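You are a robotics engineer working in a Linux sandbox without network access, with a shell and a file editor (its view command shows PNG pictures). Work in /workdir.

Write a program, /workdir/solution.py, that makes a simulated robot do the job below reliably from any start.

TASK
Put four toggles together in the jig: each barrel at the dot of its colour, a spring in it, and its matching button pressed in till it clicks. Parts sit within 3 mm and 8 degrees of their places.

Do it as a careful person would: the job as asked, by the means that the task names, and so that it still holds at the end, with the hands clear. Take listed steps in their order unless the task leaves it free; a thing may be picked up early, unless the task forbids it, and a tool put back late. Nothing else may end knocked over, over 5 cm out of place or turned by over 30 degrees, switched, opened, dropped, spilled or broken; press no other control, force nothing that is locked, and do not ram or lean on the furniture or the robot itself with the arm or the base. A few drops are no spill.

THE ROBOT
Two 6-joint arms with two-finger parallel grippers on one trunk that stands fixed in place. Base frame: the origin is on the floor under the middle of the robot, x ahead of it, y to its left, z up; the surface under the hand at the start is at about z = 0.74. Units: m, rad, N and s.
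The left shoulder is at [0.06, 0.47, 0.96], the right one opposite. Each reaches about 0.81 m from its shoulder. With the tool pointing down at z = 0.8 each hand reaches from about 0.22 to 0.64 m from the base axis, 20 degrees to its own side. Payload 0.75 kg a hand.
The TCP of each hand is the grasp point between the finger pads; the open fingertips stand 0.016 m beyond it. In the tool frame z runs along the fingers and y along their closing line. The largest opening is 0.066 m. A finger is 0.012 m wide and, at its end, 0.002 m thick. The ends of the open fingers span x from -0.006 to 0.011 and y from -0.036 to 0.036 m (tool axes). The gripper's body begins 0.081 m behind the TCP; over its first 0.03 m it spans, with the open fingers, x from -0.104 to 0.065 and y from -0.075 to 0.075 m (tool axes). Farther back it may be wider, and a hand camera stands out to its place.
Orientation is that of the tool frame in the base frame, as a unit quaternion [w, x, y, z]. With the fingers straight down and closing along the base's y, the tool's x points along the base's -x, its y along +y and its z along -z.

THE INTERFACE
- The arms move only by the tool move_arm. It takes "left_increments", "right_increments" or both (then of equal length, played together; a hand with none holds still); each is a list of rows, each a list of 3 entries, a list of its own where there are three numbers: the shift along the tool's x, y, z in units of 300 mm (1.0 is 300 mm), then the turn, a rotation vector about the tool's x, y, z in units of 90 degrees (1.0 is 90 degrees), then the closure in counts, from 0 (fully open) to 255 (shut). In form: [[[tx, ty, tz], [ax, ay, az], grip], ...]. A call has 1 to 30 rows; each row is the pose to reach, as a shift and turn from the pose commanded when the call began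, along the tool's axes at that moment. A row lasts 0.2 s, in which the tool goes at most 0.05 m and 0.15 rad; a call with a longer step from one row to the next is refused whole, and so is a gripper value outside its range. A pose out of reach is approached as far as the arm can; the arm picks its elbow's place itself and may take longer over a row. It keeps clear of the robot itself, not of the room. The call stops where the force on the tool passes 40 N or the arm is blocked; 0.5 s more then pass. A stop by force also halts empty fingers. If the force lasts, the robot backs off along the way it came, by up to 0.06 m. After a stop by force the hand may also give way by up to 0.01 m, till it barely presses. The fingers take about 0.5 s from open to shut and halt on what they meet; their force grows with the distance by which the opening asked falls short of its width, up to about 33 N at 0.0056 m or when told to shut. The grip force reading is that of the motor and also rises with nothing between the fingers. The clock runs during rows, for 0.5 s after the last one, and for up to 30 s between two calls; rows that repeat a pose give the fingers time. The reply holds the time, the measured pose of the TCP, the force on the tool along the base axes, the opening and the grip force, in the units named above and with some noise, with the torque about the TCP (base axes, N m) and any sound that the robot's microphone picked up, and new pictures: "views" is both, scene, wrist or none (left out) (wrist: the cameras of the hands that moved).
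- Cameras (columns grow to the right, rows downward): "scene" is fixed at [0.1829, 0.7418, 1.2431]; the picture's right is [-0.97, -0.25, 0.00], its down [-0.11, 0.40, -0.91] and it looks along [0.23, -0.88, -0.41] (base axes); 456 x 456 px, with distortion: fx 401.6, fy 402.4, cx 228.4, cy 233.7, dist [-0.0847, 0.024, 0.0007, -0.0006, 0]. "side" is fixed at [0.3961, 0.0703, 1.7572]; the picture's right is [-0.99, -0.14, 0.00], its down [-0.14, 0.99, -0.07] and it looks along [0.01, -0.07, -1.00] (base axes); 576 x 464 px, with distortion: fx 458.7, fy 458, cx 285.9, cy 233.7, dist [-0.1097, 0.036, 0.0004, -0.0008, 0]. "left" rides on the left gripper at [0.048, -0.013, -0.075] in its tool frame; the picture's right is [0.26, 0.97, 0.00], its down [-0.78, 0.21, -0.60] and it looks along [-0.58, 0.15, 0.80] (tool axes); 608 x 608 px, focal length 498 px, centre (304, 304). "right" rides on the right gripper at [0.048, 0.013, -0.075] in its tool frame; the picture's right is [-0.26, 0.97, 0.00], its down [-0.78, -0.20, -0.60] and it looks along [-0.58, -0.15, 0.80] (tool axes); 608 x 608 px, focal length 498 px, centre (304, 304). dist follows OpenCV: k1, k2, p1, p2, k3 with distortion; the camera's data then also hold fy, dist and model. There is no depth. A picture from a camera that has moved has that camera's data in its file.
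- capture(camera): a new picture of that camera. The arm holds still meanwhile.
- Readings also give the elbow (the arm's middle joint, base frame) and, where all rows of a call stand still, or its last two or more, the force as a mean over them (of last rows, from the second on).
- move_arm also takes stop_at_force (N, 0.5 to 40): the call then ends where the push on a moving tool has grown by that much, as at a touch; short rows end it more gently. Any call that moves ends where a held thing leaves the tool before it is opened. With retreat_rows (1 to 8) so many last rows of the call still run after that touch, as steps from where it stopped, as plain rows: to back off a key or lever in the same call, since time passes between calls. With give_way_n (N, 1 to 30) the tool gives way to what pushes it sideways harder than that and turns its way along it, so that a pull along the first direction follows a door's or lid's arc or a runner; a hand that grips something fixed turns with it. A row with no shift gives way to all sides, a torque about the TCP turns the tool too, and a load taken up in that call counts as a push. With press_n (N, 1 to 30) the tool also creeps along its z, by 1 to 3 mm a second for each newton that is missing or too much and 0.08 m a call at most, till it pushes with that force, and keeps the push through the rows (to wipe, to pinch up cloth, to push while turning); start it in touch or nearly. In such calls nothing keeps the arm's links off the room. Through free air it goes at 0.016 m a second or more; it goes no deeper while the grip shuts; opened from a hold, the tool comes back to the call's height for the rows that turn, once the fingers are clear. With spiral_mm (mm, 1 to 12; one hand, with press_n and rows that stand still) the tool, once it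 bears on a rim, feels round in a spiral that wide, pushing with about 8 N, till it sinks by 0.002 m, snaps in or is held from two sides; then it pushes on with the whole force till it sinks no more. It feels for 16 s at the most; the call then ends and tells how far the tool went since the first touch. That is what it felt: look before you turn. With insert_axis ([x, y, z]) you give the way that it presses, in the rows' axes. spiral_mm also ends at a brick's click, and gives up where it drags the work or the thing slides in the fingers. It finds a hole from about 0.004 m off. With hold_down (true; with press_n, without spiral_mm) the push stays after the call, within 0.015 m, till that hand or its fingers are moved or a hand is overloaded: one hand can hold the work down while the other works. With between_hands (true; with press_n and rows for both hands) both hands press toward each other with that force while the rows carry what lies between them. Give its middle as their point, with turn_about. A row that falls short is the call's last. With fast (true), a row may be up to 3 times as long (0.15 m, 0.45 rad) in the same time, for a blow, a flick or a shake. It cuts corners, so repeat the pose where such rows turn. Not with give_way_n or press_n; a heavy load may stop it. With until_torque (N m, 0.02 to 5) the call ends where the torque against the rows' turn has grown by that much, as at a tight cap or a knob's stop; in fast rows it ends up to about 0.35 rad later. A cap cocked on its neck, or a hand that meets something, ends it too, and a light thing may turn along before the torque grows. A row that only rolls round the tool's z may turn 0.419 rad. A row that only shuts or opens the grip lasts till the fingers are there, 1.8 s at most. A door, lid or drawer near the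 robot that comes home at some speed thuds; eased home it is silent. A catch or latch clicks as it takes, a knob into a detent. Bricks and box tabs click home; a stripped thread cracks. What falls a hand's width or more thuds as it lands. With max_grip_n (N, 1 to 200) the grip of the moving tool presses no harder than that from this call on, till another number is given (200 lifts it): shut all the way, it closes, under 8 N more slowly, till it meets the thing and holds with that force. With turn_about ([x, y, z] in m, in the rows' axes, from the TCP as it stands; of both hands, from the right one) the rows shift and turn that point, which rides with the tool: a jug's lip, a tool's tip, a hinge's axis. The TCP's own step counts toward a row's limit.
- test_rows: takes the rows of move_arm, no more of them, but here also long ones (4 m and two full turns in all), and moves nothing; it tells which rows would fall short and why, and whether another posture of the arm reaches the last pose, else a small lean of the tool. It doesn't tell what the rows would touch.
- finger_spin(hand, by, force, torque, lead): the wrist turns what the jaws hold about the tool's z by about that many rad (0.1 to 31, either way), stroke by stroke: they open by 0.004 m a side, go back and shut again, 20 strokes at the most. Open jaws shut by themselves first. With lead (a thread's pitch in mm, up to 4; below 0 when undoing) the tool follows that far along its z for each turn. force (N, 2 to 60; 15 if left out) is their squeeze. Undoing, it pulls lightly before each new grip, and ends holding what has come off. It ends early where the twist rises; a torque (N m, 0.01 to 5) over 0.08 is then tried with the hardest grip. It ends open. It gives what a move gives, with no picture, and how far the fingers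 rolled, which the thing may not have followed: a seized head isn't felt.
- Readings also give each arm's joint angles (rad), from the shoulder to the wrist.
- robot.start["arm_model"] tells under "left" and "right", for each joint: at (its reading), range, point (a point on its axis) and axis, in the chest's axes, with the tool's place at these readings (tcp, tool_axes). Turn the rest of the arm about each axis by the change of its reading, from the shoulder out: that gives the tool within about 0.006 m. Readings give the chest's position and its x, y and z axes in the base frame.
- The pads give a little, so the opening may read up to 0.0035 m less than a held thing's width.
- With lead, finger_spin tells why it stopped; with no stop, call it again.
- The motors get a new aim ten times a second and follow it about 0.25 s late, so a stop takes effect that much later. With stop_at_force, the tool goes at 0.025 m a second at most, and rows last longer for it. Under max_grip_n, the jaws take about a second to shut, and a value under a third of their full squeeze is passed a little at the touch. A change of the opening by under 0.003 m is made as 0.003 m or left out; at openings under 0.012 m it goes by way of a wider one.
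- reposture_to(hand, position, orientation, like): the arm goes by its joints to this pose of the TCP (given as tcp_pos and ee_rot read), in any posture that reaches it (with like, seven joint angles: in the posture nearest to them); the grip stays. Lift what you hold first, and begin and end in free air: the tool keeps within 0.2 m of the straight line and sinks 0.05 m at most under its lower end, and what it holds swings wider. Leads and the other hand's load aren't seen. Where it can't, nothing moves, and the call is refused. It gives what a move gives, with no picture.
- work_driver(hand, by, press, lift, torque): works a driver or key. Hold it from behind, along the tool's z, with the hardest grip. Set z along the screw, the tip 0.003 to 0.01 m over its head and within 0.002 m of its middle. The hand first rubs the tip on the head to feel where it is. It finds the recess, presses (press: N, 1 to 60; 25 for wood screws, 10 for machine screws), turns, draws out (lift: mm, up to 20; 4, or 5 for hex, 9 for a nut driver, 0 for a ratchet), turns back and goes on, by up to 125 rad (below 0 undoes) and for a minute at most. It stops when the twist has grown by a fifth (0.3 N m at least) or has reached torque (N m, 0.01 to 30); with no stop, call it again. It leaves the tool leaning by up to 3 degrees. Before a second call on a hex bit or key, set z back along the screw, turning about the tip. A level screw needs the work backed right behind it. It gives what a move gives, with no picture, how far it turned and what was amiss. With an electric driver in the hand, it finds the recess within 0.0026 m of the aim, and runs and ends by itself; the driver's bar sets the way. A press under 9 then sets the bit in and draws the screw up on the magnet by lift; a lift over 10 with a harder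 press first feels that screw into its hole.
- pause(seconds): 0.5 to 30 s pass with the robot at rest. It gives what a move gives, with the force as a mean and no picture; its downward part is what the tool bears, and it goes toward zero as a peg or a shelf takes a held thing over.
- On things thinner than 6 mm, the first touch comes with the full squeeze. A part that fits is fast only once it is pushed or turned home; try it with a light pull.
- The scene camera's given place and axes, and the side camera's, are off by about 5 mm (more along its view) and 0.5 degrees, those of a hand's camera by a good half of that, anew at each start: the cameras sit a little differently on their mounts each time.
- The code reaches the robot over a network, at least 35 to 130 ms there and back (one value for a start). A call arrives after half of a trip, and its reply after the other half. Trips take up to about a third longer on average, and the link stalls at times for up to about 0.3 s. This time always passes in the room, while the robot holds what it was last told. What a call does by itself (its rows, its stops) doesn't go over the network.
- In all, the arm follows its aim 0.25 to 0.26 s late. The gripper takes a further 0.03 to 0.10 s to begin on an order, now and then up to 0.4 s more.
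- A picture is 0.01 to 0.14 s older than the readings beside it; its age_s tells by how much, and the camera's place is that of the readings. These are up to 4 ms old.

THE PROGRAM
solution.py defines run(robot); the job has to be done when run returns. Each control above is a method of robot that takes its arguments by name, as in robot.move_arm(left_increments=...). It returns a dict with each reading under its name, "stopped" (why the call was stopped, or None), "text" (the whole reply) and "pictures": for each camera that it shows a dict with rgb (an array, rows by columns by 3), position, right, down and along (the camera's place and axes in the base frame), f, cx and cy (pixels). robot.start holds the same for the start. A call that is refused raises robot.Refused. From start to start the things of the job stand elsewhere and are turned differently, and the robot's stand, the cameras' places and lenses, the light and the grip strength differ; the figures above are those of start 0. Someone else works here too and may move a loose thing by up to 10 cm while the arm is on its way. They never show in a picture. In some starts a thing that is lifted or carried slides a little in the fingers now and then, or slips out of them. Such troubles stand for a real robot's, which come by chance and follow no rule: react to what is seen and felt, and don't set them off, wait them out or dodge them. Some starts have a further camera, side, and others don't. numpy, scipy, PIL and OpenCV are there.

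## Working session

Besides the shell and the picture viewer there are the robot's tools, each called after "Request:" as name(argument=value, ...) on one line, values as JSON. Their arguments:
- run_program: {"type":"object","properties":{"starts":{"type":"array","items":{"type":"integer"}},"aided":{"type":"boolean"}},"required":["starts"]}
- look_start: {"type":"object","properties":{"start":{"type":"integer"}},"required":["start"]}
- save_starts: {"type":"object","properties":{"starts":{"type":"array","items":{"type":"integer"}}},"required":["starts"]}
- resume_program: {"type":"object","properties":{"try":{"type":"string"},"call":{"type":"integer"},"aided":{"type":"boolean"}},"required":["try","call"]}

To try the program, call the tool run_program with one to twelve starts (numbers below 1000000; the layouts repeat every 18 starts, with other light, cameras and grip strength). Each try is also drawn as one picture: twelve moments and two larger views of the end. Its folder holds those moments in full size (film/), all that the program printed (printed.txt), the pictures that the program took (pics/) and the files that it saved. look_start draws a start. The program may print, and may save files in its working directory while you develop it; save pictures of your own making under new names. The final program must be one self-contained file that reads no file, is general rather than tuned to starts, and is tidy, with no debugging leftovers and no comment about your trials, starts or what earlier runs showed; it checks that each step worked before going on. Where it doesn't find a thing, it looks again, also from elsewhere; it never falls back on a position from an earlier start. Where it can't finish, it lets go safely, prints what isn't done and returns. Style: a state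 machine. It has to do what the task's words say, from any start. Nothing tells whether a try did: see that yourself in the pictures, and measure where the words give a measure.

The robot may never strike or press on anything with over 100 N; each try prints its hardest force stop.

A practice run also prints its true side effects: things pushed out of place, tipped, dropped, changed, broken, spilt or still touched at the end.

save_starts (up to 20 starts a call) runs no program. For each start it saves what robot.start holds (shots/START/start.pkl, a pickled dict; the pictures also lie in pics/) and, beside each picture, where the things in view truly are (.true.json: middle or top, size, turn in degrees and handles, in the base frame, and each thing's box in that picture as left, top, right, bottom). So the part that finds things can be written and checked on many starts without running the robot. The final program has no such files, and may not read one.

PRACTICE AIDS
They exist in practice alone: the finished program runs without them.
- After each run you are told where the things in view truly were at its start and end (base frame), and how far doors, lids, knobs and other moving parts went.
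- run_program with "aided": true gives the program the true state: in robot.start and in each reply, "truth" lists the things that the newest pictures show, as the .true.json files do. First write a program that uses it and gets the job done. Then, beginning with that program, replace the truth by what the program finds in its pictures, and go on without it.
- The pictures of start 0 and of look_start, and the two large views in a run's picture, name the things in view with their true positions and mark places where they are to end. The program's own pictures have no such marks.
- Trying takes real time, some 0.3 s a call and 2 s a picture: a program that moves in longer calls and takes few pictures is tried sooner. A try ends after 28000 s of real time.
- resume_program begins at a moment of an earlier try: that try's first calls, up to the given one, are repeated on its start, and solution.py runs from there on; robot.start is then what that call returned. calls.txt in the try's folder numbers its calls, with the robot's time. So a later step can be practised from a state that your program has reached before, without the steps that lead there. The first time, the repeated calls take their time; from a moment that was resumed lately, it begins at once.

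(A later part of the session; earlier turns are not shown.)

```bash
            views += self.sweep(self.searches[self.task])
        self.searches[self.task] += 1
        self.take_stock(views, True)
        return State.CHOOSE

    def choose(self):
        """Picks the next part to fit, and a way to move it."""
        scene = self.scene
        for shape, slot in TASKS:
            before = TASKS[TASKS.index((shape, slot)) - 4]
            if ((shape, slot) not in scene.seated and (shape is BARREL or before in scene.seated)
                    and self.tries[shape, slot] < 10 and self.searches[shape, slot] < 8):
                self.task = shape, slot
                break
        else:
            return State.INSPECT
        parts = [part for part in scene.loose if part.shape is shape and part.material == self.material(shape, slot)]
        parts.sort(key=lambda part: (not part.upright, part.score < 0.75, -part.place[1]))
        without = [scene.seated.get((BARREL, slot)), scene.seated.get((SPRING, slot))]
        for part in parts:
            for step, direct in scene.routes(self.arms, part, self.release_pose(), without + [part]):
                arm, first, last = step.arm, step.start @ step.grasp, step.goal @ step.grasp
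                self.use(arm)
                if all(arm.can_reach(arm.joints_for(np.array([aside(arm, hand), hand])))
                       for aside, hand in ((standoff, first), (lookout, last))):
                    self.tries[self.task] += 1
                    part.pose = step.start
                    self.part, self.step, self.direct = part, step, direct
                    return State.REACH
        return State.SURVEY

    def release_pose(self):
        shape, slot = self.task
        return move(z=SPRING_DROP if shape is SPRING else 0) @ self.scene.seat(shape, slot)

    def reach(self):
        """Goes over the part and measures it afresh; someone may have moved it."""
        arm, part, step = self.arm, self.part, self.step
        self.view = self.travel(standoff(arm, part.pose @ step.grasp), opening=step.width + FINGER_ROOM, look=True)
        free = self.view.past_fingers()
        pose, score = locate(self.view, part, [part.pose @ turn("z", angle * DEG) for angle in (0, -10, 10)], 14 * MM, free)
        if score < GOOD:
            if part.score < 0.85:
                self.false_parts.append(part)
            return State.SURVEY
        change = step_of(inverse(part.pose) @ pose)
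        part.pose = pose
        return State.GRASP if norm(change[:3]) < 10 * MM and norm(change[3:]) < 10 * DEG else State.CHOOSE

    def grasp(self):
        arm, part, step = self.arm, self.part, self.step
        views = [(self.view, self.view.past_fingers())]
        for _ in range(3):
            arm.settle(part.pose @ step.grasp, 1 * MM, 2)
            view = arm.stay(look=True)
            views = views[:1] + [(view, view.past_fingers())]
            pose, score = locate(view, part, [part.pose], 6 * MM, views[1][1])
            if score < GOOD:
                arm.rise(35 * MM)
                return State.SURVEY
            part.pose, _ = refine(views, part, pose, rise=3 * MM if part.shape is not SPRING else 1 * MM)
            miss = place_of(part.pose @ step.grasp) - place_of(view.hand)
            if norm(miss) < 1.8 * MM:
                break
        arm.stay(4, opening=0)
        if abs(arm.width + MM - step.width) > 2.5 * MM:
            arm.stay(3, opening=step.width + FINGER_ROOM)
            arm.rise(35 * MM)
            return State.SURVEY
        gripped = inverse(view.hand) @ part.pose @ step.grasp
        pitch = np.arctan2(gripped[0, 2], gripped[2, 2])
        self.held = move(gripped[0, 3], 0, gripped[2, 3]) @ turn("y", pitch) @ inverse(step.grasp)
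        self.scene.loose.remove(part)
        arm.rise(20 * MM)
        return State.CARRY if self.direct else State.SET_DOWN

    def check_hold(self, view):
        """Measures where the part now sits in the fingers."""
        held, share = in_fingers(view, self.part, self.held)
        if self.arm.width < self.step.width - 4 * MM:
            raise Interrupted("the part has left the fingers")
        if share > 0.45:
            self.held = held

    def over_seat(self, height):
        """The part's pose with its foot at a height over the rim, turned as planned."""
        shape, slot = self.task
        alike = self.scene.seat(shape, slot) @ GRASPS[shape].alike
        seat = alike[np.einsum("nij,ij->n", alike[:, :3, :3], self.step.goal[:3, :3]).argmax()]
        return move(z=ENTRY_DEPTH[shape] + height) @ seat

    def carry(self):
        """Brings the part beside its place and measures both."""
        arm, scene, (shape, slot) = self.arm, self.scene, self.task
        view = self.travel(lookout(arm, self.over_seat(3 * MM) @ inverse(self.held)), look=True)
        self.check_hold(view)
        free = view.past_fingers(3) & (1 - grow(shape.silhouette(view, inverse(arm.mount) @ self.held), 5))
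        self.correction = np.eye(4)
        if shape is BARREL:
            for other in scene.seated.values():
                free &= 1 - grow(other.shape.silhouette(view, inverse(view.camera) @ other.pose), 6)
            near = JIG_EDGES[norm(JIG_EDGES[:, :3] - POCKETS[slot]) < 70 * MM]
            around = scene.jig @ move(*POCKETS[slot])
            jig, share, count = fit_edges([Sight(view, inverse(view.camera), free, view.logs)], lambda _: near,
                                          lambda x: around @ pose_of(x) @ move(*-POCKETS[slot]),
                                          [1 * MM] * 3 + [0.15 * DEG] * 3, (9, 6, 4, 2))
            if share > 0.5 and count > 20:
                self.correction = jig @ inverse(scene.jig)
        else:
            barrel = scene.seated[BARREL, slot]
            pose, score = locate(view, barrel, [barrel.pose], 4 * MM, free)
            if score > 0.6:
                barrel.pose = pose
        return State.INSERT

    def insert(self):
        """Lowers the part into its pocket or barrel; where it lands on the rim, lifts it and aims anew."""
        arm, (shape, slot) = self.arm, self.task
        depth = 8 * MM
        for attempt in range(6):
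            for _ in range(3):
                foot = carry(self.held, [0, 0, -shape.half[2] * np.sign(self.step.goal[2, 2])])
                target = self.correction @ self.over_seat(2 * MM)
                arm.settle(target @ inverse(self.held), 0.4 * MM, 4, foot)
                before = self.held
                self.check_hold(arm.stay(look=True))
                if norm(place_of(self.held) - place_of(before)) < 0.5 * MM:
                    break
            for level in np.array([-2, -5, -8]) * MM:
                hand = self.correction @ self.over_seat(level) @ inverse(self.held)
                arm.lower(hand)
                if arm.hand[2, 3] - hand[2, 3] > 4.5 * MM:
                    break
            else:
                if shape is BUTTON:
                    return State.PRESS
                if shape is BARREL:
                    arm.lower(self.correction @ self.over_seat(-POCKET_DEPTH) @ inverse(self.held), 2)
                return State.VERIFY
            arm.rise(7 * MM)
        return State.VERIFY

    def press(self):
        """Pushes the button home, harder each time, till it clicks."""
        arm = self.arm
        hand = self.over_seat(-ENTRY_DEPTH[BUTTON]) @ inverse(self.held)
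        self.clicked = False
        for force in (4, 10, 16, 22, 28):
            arm.lower(hand, force)
            if "snap" in arm.reply["text"]:
                self.clicked = True
                break
        return State.VERIFY

    def let_go(self):
        arm = self.arm
        arm.follow([arm.joints], rest=0)
        arm.stay(3, opening=self.step.width + FINGER_ROOM - 4 * MM)
        self.part.pose, self.held = arm.hand @ self.held, None
        arm.rise(16 * MM)

    def verify(self):
        """Lets go, and looks whether the part is where it belongs."""
        arm, scene, part, (shape, slot) = self.arm, self.scene, self.part, self.task
        hand = arm.hand
        self.let_go()
        if shape is SPRING:
            barrel = scene.seated[BARREL, slot]
            view = self.look_at(barrel.place + [0, 0, 12 * MM], 35 * MM, -arm.outward * np.array([0, 15, -15, 30, 45, 60, 90]),
                                (-10, 0, 10, 20, 30, 40),
                                lambda camera: min(len(into_barrel(place_of(inverse(barrel.pose) @ camera))), 30) / 6)
            pose, score = locate(view, barrel, [barrel.pose], 4 * MM, view.past_fingers())
            if score > GOOD:
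                barrel.pose = pose
            fitted = steel_in_barrel(view, barrel) > 0.03
            part.pose = scene.seat(shape, slot)
        else:
            view = self.travel(standoff(arm, hand), look=True)
            seat = scene.seat(shape, slot)
            free = view.past_fingers()
            if shape is BUTTON:
                free &= 1 - (grow(BARREL.silhouette(view, inverse(view.camera) @ scene.seated[BARREL, slot].pose), 3)
                             & (1 - BUTTON.silhouette(view, inverse(view.camera) @ seat)))
            part.pose, score = locate(view, part, [seat], 5 * MM, free)
            fitted = score > 0.6 and norm(part.place - place_of(seat)) < 3 * MM and (shape is BARREL or self.clicked)
        if not fitted:
            return State.SURVEY
        scene.seated[self.task] = part
        return State.CHOOSE

    def set_down(self):
        """Stands the part on a free spot of the table, for a new grasp."""
        arm, part, goal = self.arm, self.part, self.step.goal
        self.check_hold(self.travel(lookout(arm, move(z=15 * MM) @ goal @ inverse(self.held)), look=True))
        hand = goal @ inverse(self.held)
        arm.settle(move(z=4 * MM) @ hand, 2 * MM, 2)
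        arm.lower(hand, 3)
        self.let_go()
        part.pose = goal
        self.scene.loose.append(part)
        return State.CHOOSE

    def recover(self):
        """After a move that ended early: gets clear, and goes on with the part if it is still held."""
        arm = self.arm
        arm.stay(2)
        if self.held is not None and arm.width > self.step.width - 4 * MM:
            arm.rise(25 * MM)
            return State.CARRY if self.direct else State.SET_DOWN
        self.held = None
        arm.rise(40 * MM)
        return State.SURVEY if self.scene and self.scene.views else State.FIND_JIG

    def inspect(self):
        return State.FINISH

    def finish(self):
        if self.held is not None:
            self.let_go()
        self.use(None)
        seated = self.scene.seated if self.scene else {}
        missing = [f"the {shape.name} of the {(self.scene.order if self.scene else COLOURS)[slot]} toggle"
                   for shape, slot in TASKS if (shape, slot) not in seated]
        print("Not done: " + ", ".join(missing) + "." if missing else "All four toggles are put together.")
        return State.DONE


def run(robot):
    Job(robot).run()
E
sed -i 's/^import enum$/import collections\nimport enum/' src/10_head.py
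cat > h_log.py <<'E'
import pickle as _pk, time as _tm, builtins as _b, traceback as _tb
np.set_printoptions(precision=2,suppress=True,linewidth=200)
LOG=[]; TAG=['']; _T0=_tm.time(); _F=open('trace.txt','w'); _J=[None]; _N=[0]; _EV=[]
def T(*a): _b.print(*a,file=_F,flush=True)
def print(*a): T('PRINT',*a); _EV.append(' '.join(map(str,a))[:70])
def _truth(reply,name):
    L=[t for t in reply.get('truth') or [] if t['name'].replace('toggle ','')==name]
    return ' '.join('%s y%d t%d'%((np.array(t['centre'])*1e3).astype(int),t['yaw'],t['tilt']) for t in L)
def _ps(P): return 'None' if P is None else '%s y%.1f t%.1f'%((place_of(P)*1e3).round(1),np.arctan2(P[1,0],P[0,0])/DEG,np.arccos(np.clip(P[2,2],-1,1))/DEG)
_follow=Arm.follow
def _f(self,path,**kw):
    try: return _follow(self,path,**kw)
    except Interrupted as e:
        T('INTERRUPTED',TAG[0],e,[l for l in self.reply['text'].split('\n') if not l.startswith(('left_','right_','chest'))]); raise
    finally:
        j=_J[0]; heard=[l for l in self.reply['text'].split('\n') if l.startswith('heard')]
        if heard: T('   ',heard)
        pic=kw.get('look') and self.reply.get('pictures')
        LOG.append(dict(tag=TAG[0],side=self.side,joints=self.joints,aim=self.aim,command=self.command,heading=self.heading,trim=self.trim,width=self.width,force=self.force,offsets=self.offsets,base=self.base,mount=self.mount,pinch=self.pinch,
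            held=j and j.held,part=j and j.part and (j.part.shape.name,j.part.material,j.part.pose),call=_N[0],
            time=self.reply['time'],truth=self.reply.get('truth'),png=cv2.imencode('.png',np.asarray(self.reply['pictures'][self.side]['rgb']))[1] if pic else None))
Arm.follow=_f
def _wrap(owner,name,show):
    f=getattr(owner,name) if owner else globals()[name]
    def g(*a,**k):
        r=f(*a,**k); s=show(r,*a,**k)
        if s: T('   ',name,s)
        return r
    setattr(owner,name,g) if owner else globals().__setitem__(name,g)
_quiet=lambda:TAG[0].split(':')[-1] in('find_jig','survey')
_wrap(Arm,'settle',lambda r,a,*x,**k:'%s trim %s'%(r*1e3,a.trim*1e3))
_wrap(Arm,'lower',lambda r,a,h,force=0,**k:'F%d miss %s force %s w %.1f'%(force,(place_of(a.hand)-place_of(h))*1e3,a.force,a.width*1e3))
_wrap(Arm,'can_reach',lambda r,a,p:not r and 'NO')
_wrap(None,'refine',lambda r,v,p,*a,**k:not _quiet() and '%s %s s%.2f | %s'%(p,_ps(r[0]),r[1],_truth(v[-1][0].arm.reply,str(p)) if p.shape is not SPRING or len(v)>1 else ''))
_wrap(None,'in_fingers',lambda r,v,p,h:'d %s s%.2f at %s | %s'%(step_of(r[0]@inverse(h))*([1e3]*3+[57.3]*3),r[1],_ps(v.hand@r[0]),_truth(v.arm.reply,str(p)) if p.shape is not SPRING else ''))
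_wrap(None,'steel_in_barrel',lambda r,*a:'%.3f'%r)
_wrap(None,'calibrate',lambda r,a,j,s:'%s n%d %.2f off %s base %s'%(a.side,len(s),r*1e3,a.offsets/DEG,a.base*1e3))
_wrap(None,'measure_mount',lambda r,v:r is None and 'FAILED')
_wrap(Job,'take_stock',lambda r,j,*a:'; '.join('%s %s %.2f%s'%(p,(p.place[:2]*1e3).astype(int),p.score,'' if p.upright else ' L') for p in j.scene.loose))
_wrap(Scene,'find_card',lambda r,s:'%.3f jig %s'%(s.card,_ps(s.jig)))
def _state(name):
    f=getattr(Job,name)
    def g(j):
        _J[0]=j; TAG[0]=('%s%d:'%(j.task[0].name[:2],j.task[1]) if j.task else '')+name
        if name!='choose': T(TAG[0],'call',_N[0],'real %.0f'%(_tm.time()-_T0))
        if name in('survey','recover','set_down'): _EV.append(TAG[0])
        r=f(j)
        if name=='choose' and r is State.REACH:
            h,g=j.step.start@j.step.grasp,j.step.goal@j.step.grasp; yaw=lambda h:np.arctan2(-h[0,1],h[1,1])/DEG
            T('== %s slot %d %s cost %.1f yaw %.0f>%.0f tilt %.0f>%.0f w%.0f %s'%(j.part,j.task[1],j.step.arm.side,j.step.cost,yaw(h),yaw(g),np.arcsin(h[2,0])/-DEG,np.arcsin(g[2,0])/-DEG,j.step.width*1e3,'' if j.direct else 'VIA '+_ps(j.step.goal)))
        if name=='carry' and j.task[0] is BARREL: T('    correction',(place_of(j.correction@j.over_seat(0))-place_of(j.over_seat(0)))*1e3)
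        return r
    setattr(Job,name,g)
for _s in State:
    if _s is not State.DONE: _state(_s.value)
class _Count:
    def __init__(s,r): s._r=r; s.start=r.start
    def __getattr__(s,n):
        f=getattr(s._r,n)
        def g(**k): _N[0]+=1; return f(**k)
        return g if n in('move_arm','reposture_to','test_rows','pause','capture') else f
_run=run
def run(robot):
    try: _run(_Count(robot))
    except Exception: T(_tb.format_exc()); _b.print(_tb.format_exc()[-400:])
    finally:
        j=_J[0]; sc=j and j.scene
        _pk.dump(dict(log=LOG,start={k:v for k,v in robot.start.items() if k!='pictures'},found=sc and (sc.jig,sc.order)),open('log.pkl','wb'))
        _b.print('real %.0f'%(_tm.time()-_T0),' | '.join(_EV)[-500:])
E
python3 build.py h_log.py && cat > t26.py <<'E'
from dev import *
import time,json,lib
from sheet import S
for i in range(18):
    T={}
    for f in glob.glob(f'shots/{i}/pics/*.true.json'):
        for t in json.load(open(f))['things']: T[t['name'],tuple(t['centre']) if 'spring' in t['name'] else 0]=t
    for n,ref in (('oval cord lock',(0.5,-.282)),('strap buckle',(.36,-.282)),('white cord reel',(.468,.37)),('orange cord reel',(.529,.37))):
        if (n,0) in T: J=np.array([0.538,-0.01])+np.array(T[n,0]['centre'][:2])-ref
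    class R: start=S(i)
    arms=[Arm(R,'left'),Arm(R,'right')]; sc=Scene(move(*J,JIG_TOP),COLOURS); sc.bare=lambda *a:True; sh={'barrel':BARREL,'spring':SPRING,'button':BUTTON}
    for (n,_),t in T.items():
        if 'toggle' in n: sc.loose.append(Part(sh[n.split()[-1]],'steel' if 'spring' in n else n.split()[0],move(*t['centre'])@turn('z',t['yaw']*DEG)))
    sc.card=max([.045]+[p.place[0]-J[0]+.03 for p in sc.loose if abs(p.place[1]-J[1])<.15]); out=[]; t0=time.time()
    for shape,slot in TASKS:
        P=sorted([p for p in sc.loose if p.shape is shape and p.material in('steel',COLOURS[slot])],key=lambda p:-p.place[1]); goal=move(z=SPRING_DROP*(shape is SPRING))@sc.seat(shape,slot)
        if P:
            st,d=next(sc.routes(arms,P[0],goal,[P[0],sc.seated.get((BARREL,slot)),sc.seated.get((SPRING,slot))]),(None,0)); sc.loose.remove(P[0])
            if st: g=st.goal@st.grasp; out.append('%s%d/%d%s:%.1f'%(st.arm.side[0],round(-np.arcsin(g[2,0])/DEG),round(np.arctan2(-g[0,1],g[1,1])/DEG),'' if d else 'V',st.cost))
            else: out.append('--')
        else: out.append('?')
        sc.seated[shape,slot]=Part(shape,'',sc.seat(shape,slot))
    print(i,' '.join('%-12s'%o for o in out),'%.0fs'%(time.time()-t0))
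E
python3 t26.py
```

```text
1490 lines
0 l20/0:0.3    l35/0:1.1    r25/0:1.4    r20/0:0.2    l20/-75:0.4  l30/-75:0.8  r25/75:0.6   r20/90:0.3   r15/75V:0.2  r50/90:4.9   r30/0:0.7    r20/0:0.2    4s
1 --           l25/0:0.4    l35/0:1.2    r30/0:0.6    l15/-90:0.2  l20/-75:0.4  l30/-75:0.8  r25/75:0.5   l30/0:0.5    l35/0:0.7    l35/0:0.9    r30/0:0.7    3s
2 l20/0:0.2    l-30/180:3.8 l15/-90V:0.2 r20/0:0.1    l20/-75:0.3  l30/-75:0.7  r25/75:0.6   r20/90:0.2   r10/75V:0.1  r50/90:4.5   r30/90:1.4   r15/0:0.3    4s
3 l15/0:0.1    l5/0:0.4     l10/0:0.4    r35/0:0.7    l10/-90:0.2  l10/-90:0.2  l15/-90:0.1  r10/90:0.1   l25/-90:0.8  l20/-90:0.6  l15/-90:0.6  r10/0:0.2    2s
4 l25/0:0.4    l35/0:1.1    l15/-90V:0.1 r35/90:2.7   l20/-75:0.4  l30/-75:0.8  r25/75:0.6   r20/90:0.2   r15/75V:0.1  r50/90:4.6   r30/0:0.6    r20/0:0.2    3s
5 l30/0:1.8    l15/-90V:0.2 l15/-90V:0.1 r35/90:2.7   l30/-75:0.7  r25/60:0.6   r20/90:0.3   r15/90:0.2   r5/75V:0.3   r30/0:1.0    r20/0:0.6    r10/0:0.3    4s
6 l25/0:0.4    r20/0:0.2    l15/-90V:0.1 r15/0:0.1    l25/-90:0.3  r20/90:0.2   r10/90:0.2   r10/90:0.2   r35/0:1.1    r20/0:0.3    r15/0:0.2    r15/0:0.2    2s
7 r20/0:0.2    r20/0:0.1    r30/0:0.9    r15/0:0.3    r25/90:0.4   r15/90:0.2   r10/90:0.2   r10/90:0.3   r20/0:0.6    r10/0:0.2    r5/0:0.3     r5/0:0.3     1s
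8 r35/0:0.8    r25/0:0.3    r15/0:0.2    r15/0:0.1    r25/60:0.6   r20/90:0.3   r15/90:0.1   r15/90:0.1   r30/0:0.8    r20/0:0.2    r15/0:0.2    r15/0:0.2    2s
9 r20/90:1.1   r25/0:0.7    r15/0:0.1    r15/0:0.0    r25/90:0.4   r15/90:0.2   r10/90:0.3   r10/90:0.3   r20/0:0.6    r10/0:0.2    r10/0:0.3    r10/0:0.3    2s
10 l10/-105V:0.5 r40/0:1.1    r20/90:1.0   r25/90:1.2   l30/-75:0.7  r25/60:0.6   r20/90:0.3   r15/90:0.1   r10/75V:0.2  r30/0:1.0    r15/0:0.5    r10/0:0.2    6s
11 l20/0:0.5    r25/90:1.4   l15/-90V:0.2 r15/0:0.3    l25/-90:0.3  r20/90:0.2   r10/90:0.1   r10/90:0.2   r35/0:1.2    r20/0:0.3    r10/0:0.2    r10/0:0.2    3s
12 r25/90:1.1   r15/0:0.2    r15/0:0.2    r20/0:0.3    r20/90:0.2   r10/90:0.2   r10/90:0.2   r10/90:0.3   r20/0:0.7    r10/0:0.2    r5/0:0.3     r5/0:0.3     2s
13 r25/90:1.1   r15/0:0.1    r35/0:1.0    r10/0:0.2    r25/90:0.4   r15/90:0.2   r10/90:0.2   r10/90:0.3   r25/90:1.1   r10/0:0.4    r5/0:0.4     r5/0:0.3     1s
14 l25/0:0.9    l15/0:0.5    l15/0:0.3    l30/0:1.1    l10/-90:0.2  l10/-90:0.2  ?            ?            l25/0:0.8    l25/0:0.4    l20/0:0.2    r15/0:0.3    1s
15 --           l15/0:0.3    r15/0:0.6    l35/-90:3.0  l10/-90:0.1  l15/-90:0.1  r15/90:0.1   r10/90:0.1   r30/90:1.4   r25/0:0.4    r15/0:0.2    r15/0:0.2    2s
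16 l10/0:0.3    l15/0:0.4    l30/0:0.9    r35/0:1.1    l10/-90:0.1  l15/-90:0.1  r15/90:0.1   r10/90:0.1   r30/90:1.6   l25/-90:0.7  r15/0:0.5    r5/0:0.3     1s
17 l30/-90:1.9  r20/0:0.2    r15/0:0.2    r15/0:0.2    r20/90:0.3   r10/90:0.2   r10/90:0.3   r15/90:0.4   r20/0:0.5    r15/0:0.2    r10/0:0.2    r10/0:0.2    1s
```

```bash
cd /workdir && ls && wc -l src/*.py
```

```text
build.py
dev.py
devlib.py
fingfit.py
h_log.py
h_survey.py
jigfit.py
lib.py
mont.py
old
pics
runs
shapefit.py
sheet.py
shots
solution.py
src
start0
t21.py
t22.py
t23.py
t24.py
t25.py
t26.py
vis.py
   90 src/10_head.py
  183 src/20_arm.py
  188 src/30_view.py
  120 src/40_jig.py
  259 src/50_parts.py
  181 src/60_plan.py
  397 src/70_job.py
 1418 total
```

```bash
cd /workdir && cat src/10_head.py src/20_arm.py
```

```text
"""Puts four toggles together in the jig: barrels first, then springs, then buttons.

All places are kept in one frame that is tied to the jig. Each arm learns its joint offsets
by looking at the jig, and every grasp and insertion is measured by that arm's own camera.
"""
import collections
import enum
import functools
import itertools
from dataclasses import dataclass, field

import cv2
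import numpy as np
from scipy.optimize import least_squares, minimize
from scipy.spatial.transform import Rotation

MM = 0.001
DEG = np.pi / 180
TABLE = 0.74
COLOURS = ("red", "yellow", "green", "blue")


# ---------------------------------------------------------------- poses (4 x 4, also in stacks)

def move(x=0.0, y=0.0, z=0.0):
    x, y, z = np.broadcast_arrays(x, y, z)
    pose = np.tile(np.eye(4), x.shape + (1, 1))
    pose[..., :3, 3] = np.stack([x, y, z], -1)
    return pose


def turn(axis, angle):
    i, j = {"x": (1, 2), "y": (2, 0), "z": (0, 1)}[axis]
    pose = np.tile(np.eye(4), np.shape(angle) + (1, 1))
    pose[..., i, i] = pose[..., j, j] = np.cos(angle)
    pose[..., j, i] = np.sin(angle)
    pose[..., i, j] = -np.sin(angle)
    return pose


def pose_of(step):
    """The pose given by a shift and a rotation vector."""
    pose = np.eye(4)
    pose[:3, :3] = cv2.Rodrigues(np.array(step[3:], float))[0]
    pose[:3, 3] = step[:3]
    return pose


def step_of(pose):
    return np.r_[pose[:3, 3], Rotation.from_matrix(pose[:3, :3]).as_rotvec()]


def inverse(pose):
    return np.linalg.inv(pose)


def carry(pose, points):
    return np.asarray(points) @ np.swapaxes(pose[..., :3, :3], -1, -2) + (
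        pose[:3, 3] if pose.ndim == 2 else pose[..., None, :3, 3])


def place_of(pose):
    return pose[..., :3, 3]


def pointing(yaw, tilt):
    """A hand that points down, leaning by tilt so that its fingers reach out towards yaw."""
    return turn("z", yaw) @ turn("y", np.pi - np.asarray(tilt))


def norm(vectors):
    return np.linalg.norm(vectors, axis=-1)


def grid(*axes):
    return np.array(list(itertools.product(*axes)), float)


def robust_solve(errors, start, sigma, scale, rounds=3):
    """Gauss-Newton with Cauchy weights on the errors and a normal prior around zero."""
    x = np.array(start, float)
    for _ in range(rounds):
        now = errors(x)
        slope = np.array([(errors(x + step) - now) / 1e-5 for step in np.eye(len(x)) * 1e-5]).T
        weight = 1 / (1 + (now / scale) ** 2)
        x -= np.linalg.solve(slope.T @ (slope * weight[:, None]) + np.diag(1 / sigma ** 2),
                             slope.T @ (weight * now) + x / sigma ** 2)
    return x


# ---------------------------------------------------------------- the arms

UPPER_ARM = np.array([0.0595, 0.3])
FOREARM = 0.3
WRIST_TO_TCP = 0.2
FULL_OPENING = 0.066
PINCH = move(3 * MM, 0, 14.5 * MM)  # the hand's frame: where the fingertips meet, from the TCP
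JOINT_SAG = np.array([0, 11, -5, 0, 4, 0]) * 1e-3  # reading less command, apart from friction
JOINT_FRICTION = np.array([2, 14, 6, 3, 3, 3]) * 1e-3  # how far a moving joint trails its command
JOINT_STIFFNESS = np.array([300, 300, 250, 130, 130, 60])  # N m per rad
HAND_BODY = np.vstack([grid(np.linspace(-107, 62, 9), np.linspace(-75, 75, 8), [-95]),
                       grid([-107, 62], np.linspace(-75, 75, 8), [-126]),
                       grid([61], np.linspace(-36, 36, 5), [-77])]) * MM


class Interrupted(Exception):
    """A move ended early: by force, by reach, or because the part left the fingers."""


class Arm:
    def __init__(self, robot, side):
        self.robot, self.side = robot, side
        self.outward = 1 if side == "left" else -1
        self.signs = np.array([-1, 1, 1, -1, 1, -1]) if side == "left" else np.ones(6)
        model = robot.start["arm_model"][side]
        self.shoulder = np.add(robot.start["chest position"], model["point"][1])
        self.limits = np.delete(model["range"], 2, 0).T
        self.offsets, self.base, self.pinch = np.zeros(6), np.zeros(3), PINCH
        along = np.array([-0.5772, 0.1528 * self.outward, 0.8022])
        right = np.array([along[1], -along[0], 0]) / norm(along[:2])
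        self.mount = inverse(PINCH) @ move(0.048, -0.013 * self.outward, -0.075)
        self.mount[:3, :3] = np.c_[right, np.cross(along, right), along]
        self.opening = FULL_OPENING
        self.heading, self.trim = np.zeros(6), np.zeros(6)
        self.adrift = True
        self.read(robot.start)
        self.aim = self.joints
        self.command = self.joints

    def forward(self, joints):
        """The TCP as the robot reckons it."""
        q = np.moveaxis(np.asarray(joints) * self.signs, -1, 0)
        return (move(*self.shoulder) @ turn("z", q[0]) @ turn("y", q[1])
                @ move(UPPER_ARM[0], 0, UPPER_ARM[1]) @ turn("y", q[2]) @ move(z=FOREARM)
                @ turn("z", q[3]) @ turn("y", q[4]) @ turn("z", q[5]) @ move(z=WRIST_TO_TCP))

    def hand_at(self, joints):
        return move(*self.base) @ self.forward(joints + self.offsets) @ self.pinch

    def joints_for(self, hand):
        """The readings that put the hand at a pose; not a number where it is out of reach."""
        tcp = hand @ inverse(self.pinch)
        wrist = place_of(tcp) - tcp[..., :3, 2] * WRIST_TO_TCP - self.shoulder - self.base
        upper, crook = norm(UPPER_ARM), np.arctan2(*UPPER_ARM)
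        cosine = (norm(wrist) ** 2 - upper ** 2 - FOREARM ** 2) / (2 * upper * FOREARM)
        bend = np.arccos(np.where(np.abs(cosine) < 1, cosine, np.nan))
        waist = np.arctan2(wrist[..., 1], wrist[..., 0])
        lean = (np.arctan2(norm(wrist[..., :2]), wrist[..., 2])
                - np.arctan2(FOREARM * np.sin(bend), upper + FOREARM * np.cos(bend)))
        rest = turn("y", -lean - bend) @ turn("z", -waist) @ tcp
        joints = np.stack([waist, lean - crook, bend + crook,
                           np.arctan2(rest[..., 1, 2], rest[..., 0, 2]),
                           np.arccos(rest[..., 2, 2].clip(-1, 1)),
                           np.arctan2(rest[..., 2, 1], -rest[..., 2, 0])], -1)
        return joints * self.signs - self.offsets

    def strain(self, joints):
        """How awkward a posture is; infinite near a joint's stop, full stretch or a straight wrist."""
        elbow, wrist = joints[..., 2], joints[..., 4]
        fine = (((joints > self.limits[0] + 0.1) & (joints < self.limits[1] - 0.1)).all(-1)
                & (elbow > 0.5) & (wrist > 0.3))
        cost = 6 * np.maximum(0, 1.0 - elbow) ** 2 + 4 * np.maximum(0, 0.7 - wrist) ** 2
        return np.where(fine, cost + 0.05 * joints[..., 3] ** 2 + 0.05 * joints[..., 5] ** 2, np.inf)

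    @property
    def hand(self):
        return self.hand_at(self.joints)

    def read(self, reply):
        """Takes in a reply. The TCP's place refines the joint angles, which are coarser."""
        joints = np.delete(reply[self.side + "_joint angles"], 2)
        places = place_of(self.forward(joints + np.vstack([np.zeros(6), np.eye(6) * 1e-5])))
        slope = (places[1:] - places[0]) / 1e-5
        miss = reply[self.side + "_tcp_pos"] - places[0]
        self.joints = joints + slope @ np.linalg.solve(slope.T @ slope + 0.01 * np.eye(3), miss)
        self.width = reply[self.side + "_gripper_width"]
        self.force = np.array(reply[self.side + "_ft_force"])
        self.reply = reply

    def rows(self, commands):
        steps = [step_of(pose) for pose in inverse(self.forward(self.command)) @ self.forward(commands)]
        grip = int(round(255 * (1 - self.opening / FULL_OPENING)))
        return [[(step[:3] / 0.3).tolist(), (step[3:] / (np.pi / 2)).tolist(), grip] for step in steps]

    def follow(self, path, opening=None, look=False, rest=1):
        """Plays joint angles, one set a row, leading each joint by its sag and friction."""
        if opening is not None:
            self.opening = opening
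        commands = []
        for joints in list(path) + [path[-1]] * rest:
            self.heading = np.clip(self.heading + (joints - self.aim) / 0.0015, -1, 1)
            self.aim = joints
            commands.append(joints - JOINT_SAG + JOINT_FRICTION * self.heading)
        while commands:
            batch, commands = np.array(commands[:30]), commands[30:]
            options = {"views": "wrist"} if look and not commands else {}
            self.read(self.robot.move_arm(**{self.side + "_increments": self.rows(batch)}, **options))
            self.command = batch[-1]
            if self.reply["stopped"] or "out of reach" in self.reply["text"]:
                self.aim = self.command = self.joints
                self.adrift = True
                raise Interrupted(self.reply["stopped"] or "out of reach")
        return View(self) if look else None

    def stay(self, rows=1, **options):
        return self.follow([self.aim], rest=rows - 1, **options)

    def between(self, start, goal, stride=25 * MM):
        """Evenly spaced joint angles after start, up to goal, that keep within a row's limits."""
        poses = self.forward(np.linspace(start, goal, 9))
        steps = np.array([step_of(pose) for pose in inverse(poses[:-1]) @ poses[1:]])
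        count = np.ceil(8 * max(norm(steps[:, :3]).max() / stride, norm(steps[:, 3:]).max() / 0.09, 0.01))
        return list(np.linspace(start, goal, int(count) + 1)[1:])

    def line(self, start, goal, rows):
        """Joint angles that take the hand straight from one pose to another."""
        step = step_of(inverse(start) @ goal)
        return list(self.joints_for(np.array([start @ pose_of(step * k / rows) for k in range(1, rows + 1)])))

    def settle(self, hand, tolerance, tries, point=(0, 0, 0), **options):
        """Comes down to a pose, again and again the same way, till a point in the hand is over its place.

        The joints stick and slip, so what they missed by is added to the next try.
        """
        goal = self.joints_for(hand)
        run = goal - self.joints_for(move(z=7 * MM) @ hand)
        run = np.sign(run) * np.maximum(np.abs(run), 0.004)
        for attempt in range(tries):
            start = goal - run + self.trim
            self.follow(self.between(self.aim, start, 12 * MM) + list(start + np.outer([0, 0.4, 0.7, 0.9, 1], run)),
                        **options)
            miss = carry(self.hand, point) - carry(hand, point)
            if norm(miss[:2]) < tolerance and abs(miss[2]) < 1.5 * MM:
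                break
            if attempt < tries - 1:
                self.trim = self.trim + (goal - self.joints) * max(0.4, 0.8 - 0.15 * attempt)
        return miss

    def lower(self, hand, force=0.0, rows=3):
        """Goes on down to a pose, and beyond it by as much as the joints give under a downward push."""
        goal = self.joints_for(hand)
        heights = self.hand_at(goal + np.vstack([np.zeros(6), np.eye(6) * 1e-5]))[:, 2, 3]
        give = -force * (heights[1:] - heights[0]) / 1e-5 / JOINT_STIFFNESS
        self.follow(list(np.linspace(self.aim, goal + self.trim + give, rows + 1)[1:]))

    def rise(self, height, **options):
        """Lifts the hand straight up from where it is, as far as it can reach."""
        here = self.hand
        path = [joints for joints in self.line(here, move(z=height) @ here, int(height / 0.005) + 1)
                if np.isfinite(joints).all()]
        return self.follow(self.between(self.aim, self.joints) + path, **options)

    def anchor(self):
        """Restates the commanded pose in full, as rows only give changes. Needs free air."""
        tcp = self.forward(self.command)
        x, y, z, w = Rotation.from_matrix(tcp[:3, :3]).as_quat().tolist()
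        self.read(self.robot.reposture_to(hand=self.side, position=place_of(tcp).tolist(), orientation=[w, x, y, z],
                                          like=np.insert(self.command, 2, 0).tolist()))
        self.adrift = False

    def can_reach(self, path):
        """Asks the robot whether it would get to all of these joint angles."""
        reply = self.robot.test_rows(**{self.side + "_increments": self.rows(np.array(path))})
        return "short" not in reply["text"]

    def facing(self, target, height, turned):
        """The hand's pose, turned as given and that high over a target, that shows it above the fingers."""
        ray = turned[..., :3, :3] @ self.mount[:3, :3] @ [0, -0.3, 1]
        lens = turned[..., :3, :3] @ place_of(self.mount)
        spot = target - lens + ray * ((height + lens[..., 2]) / ray[..., 2])[..., None]
        return move(*np.moveaxis(spot, -1, 0)) @ turned
```

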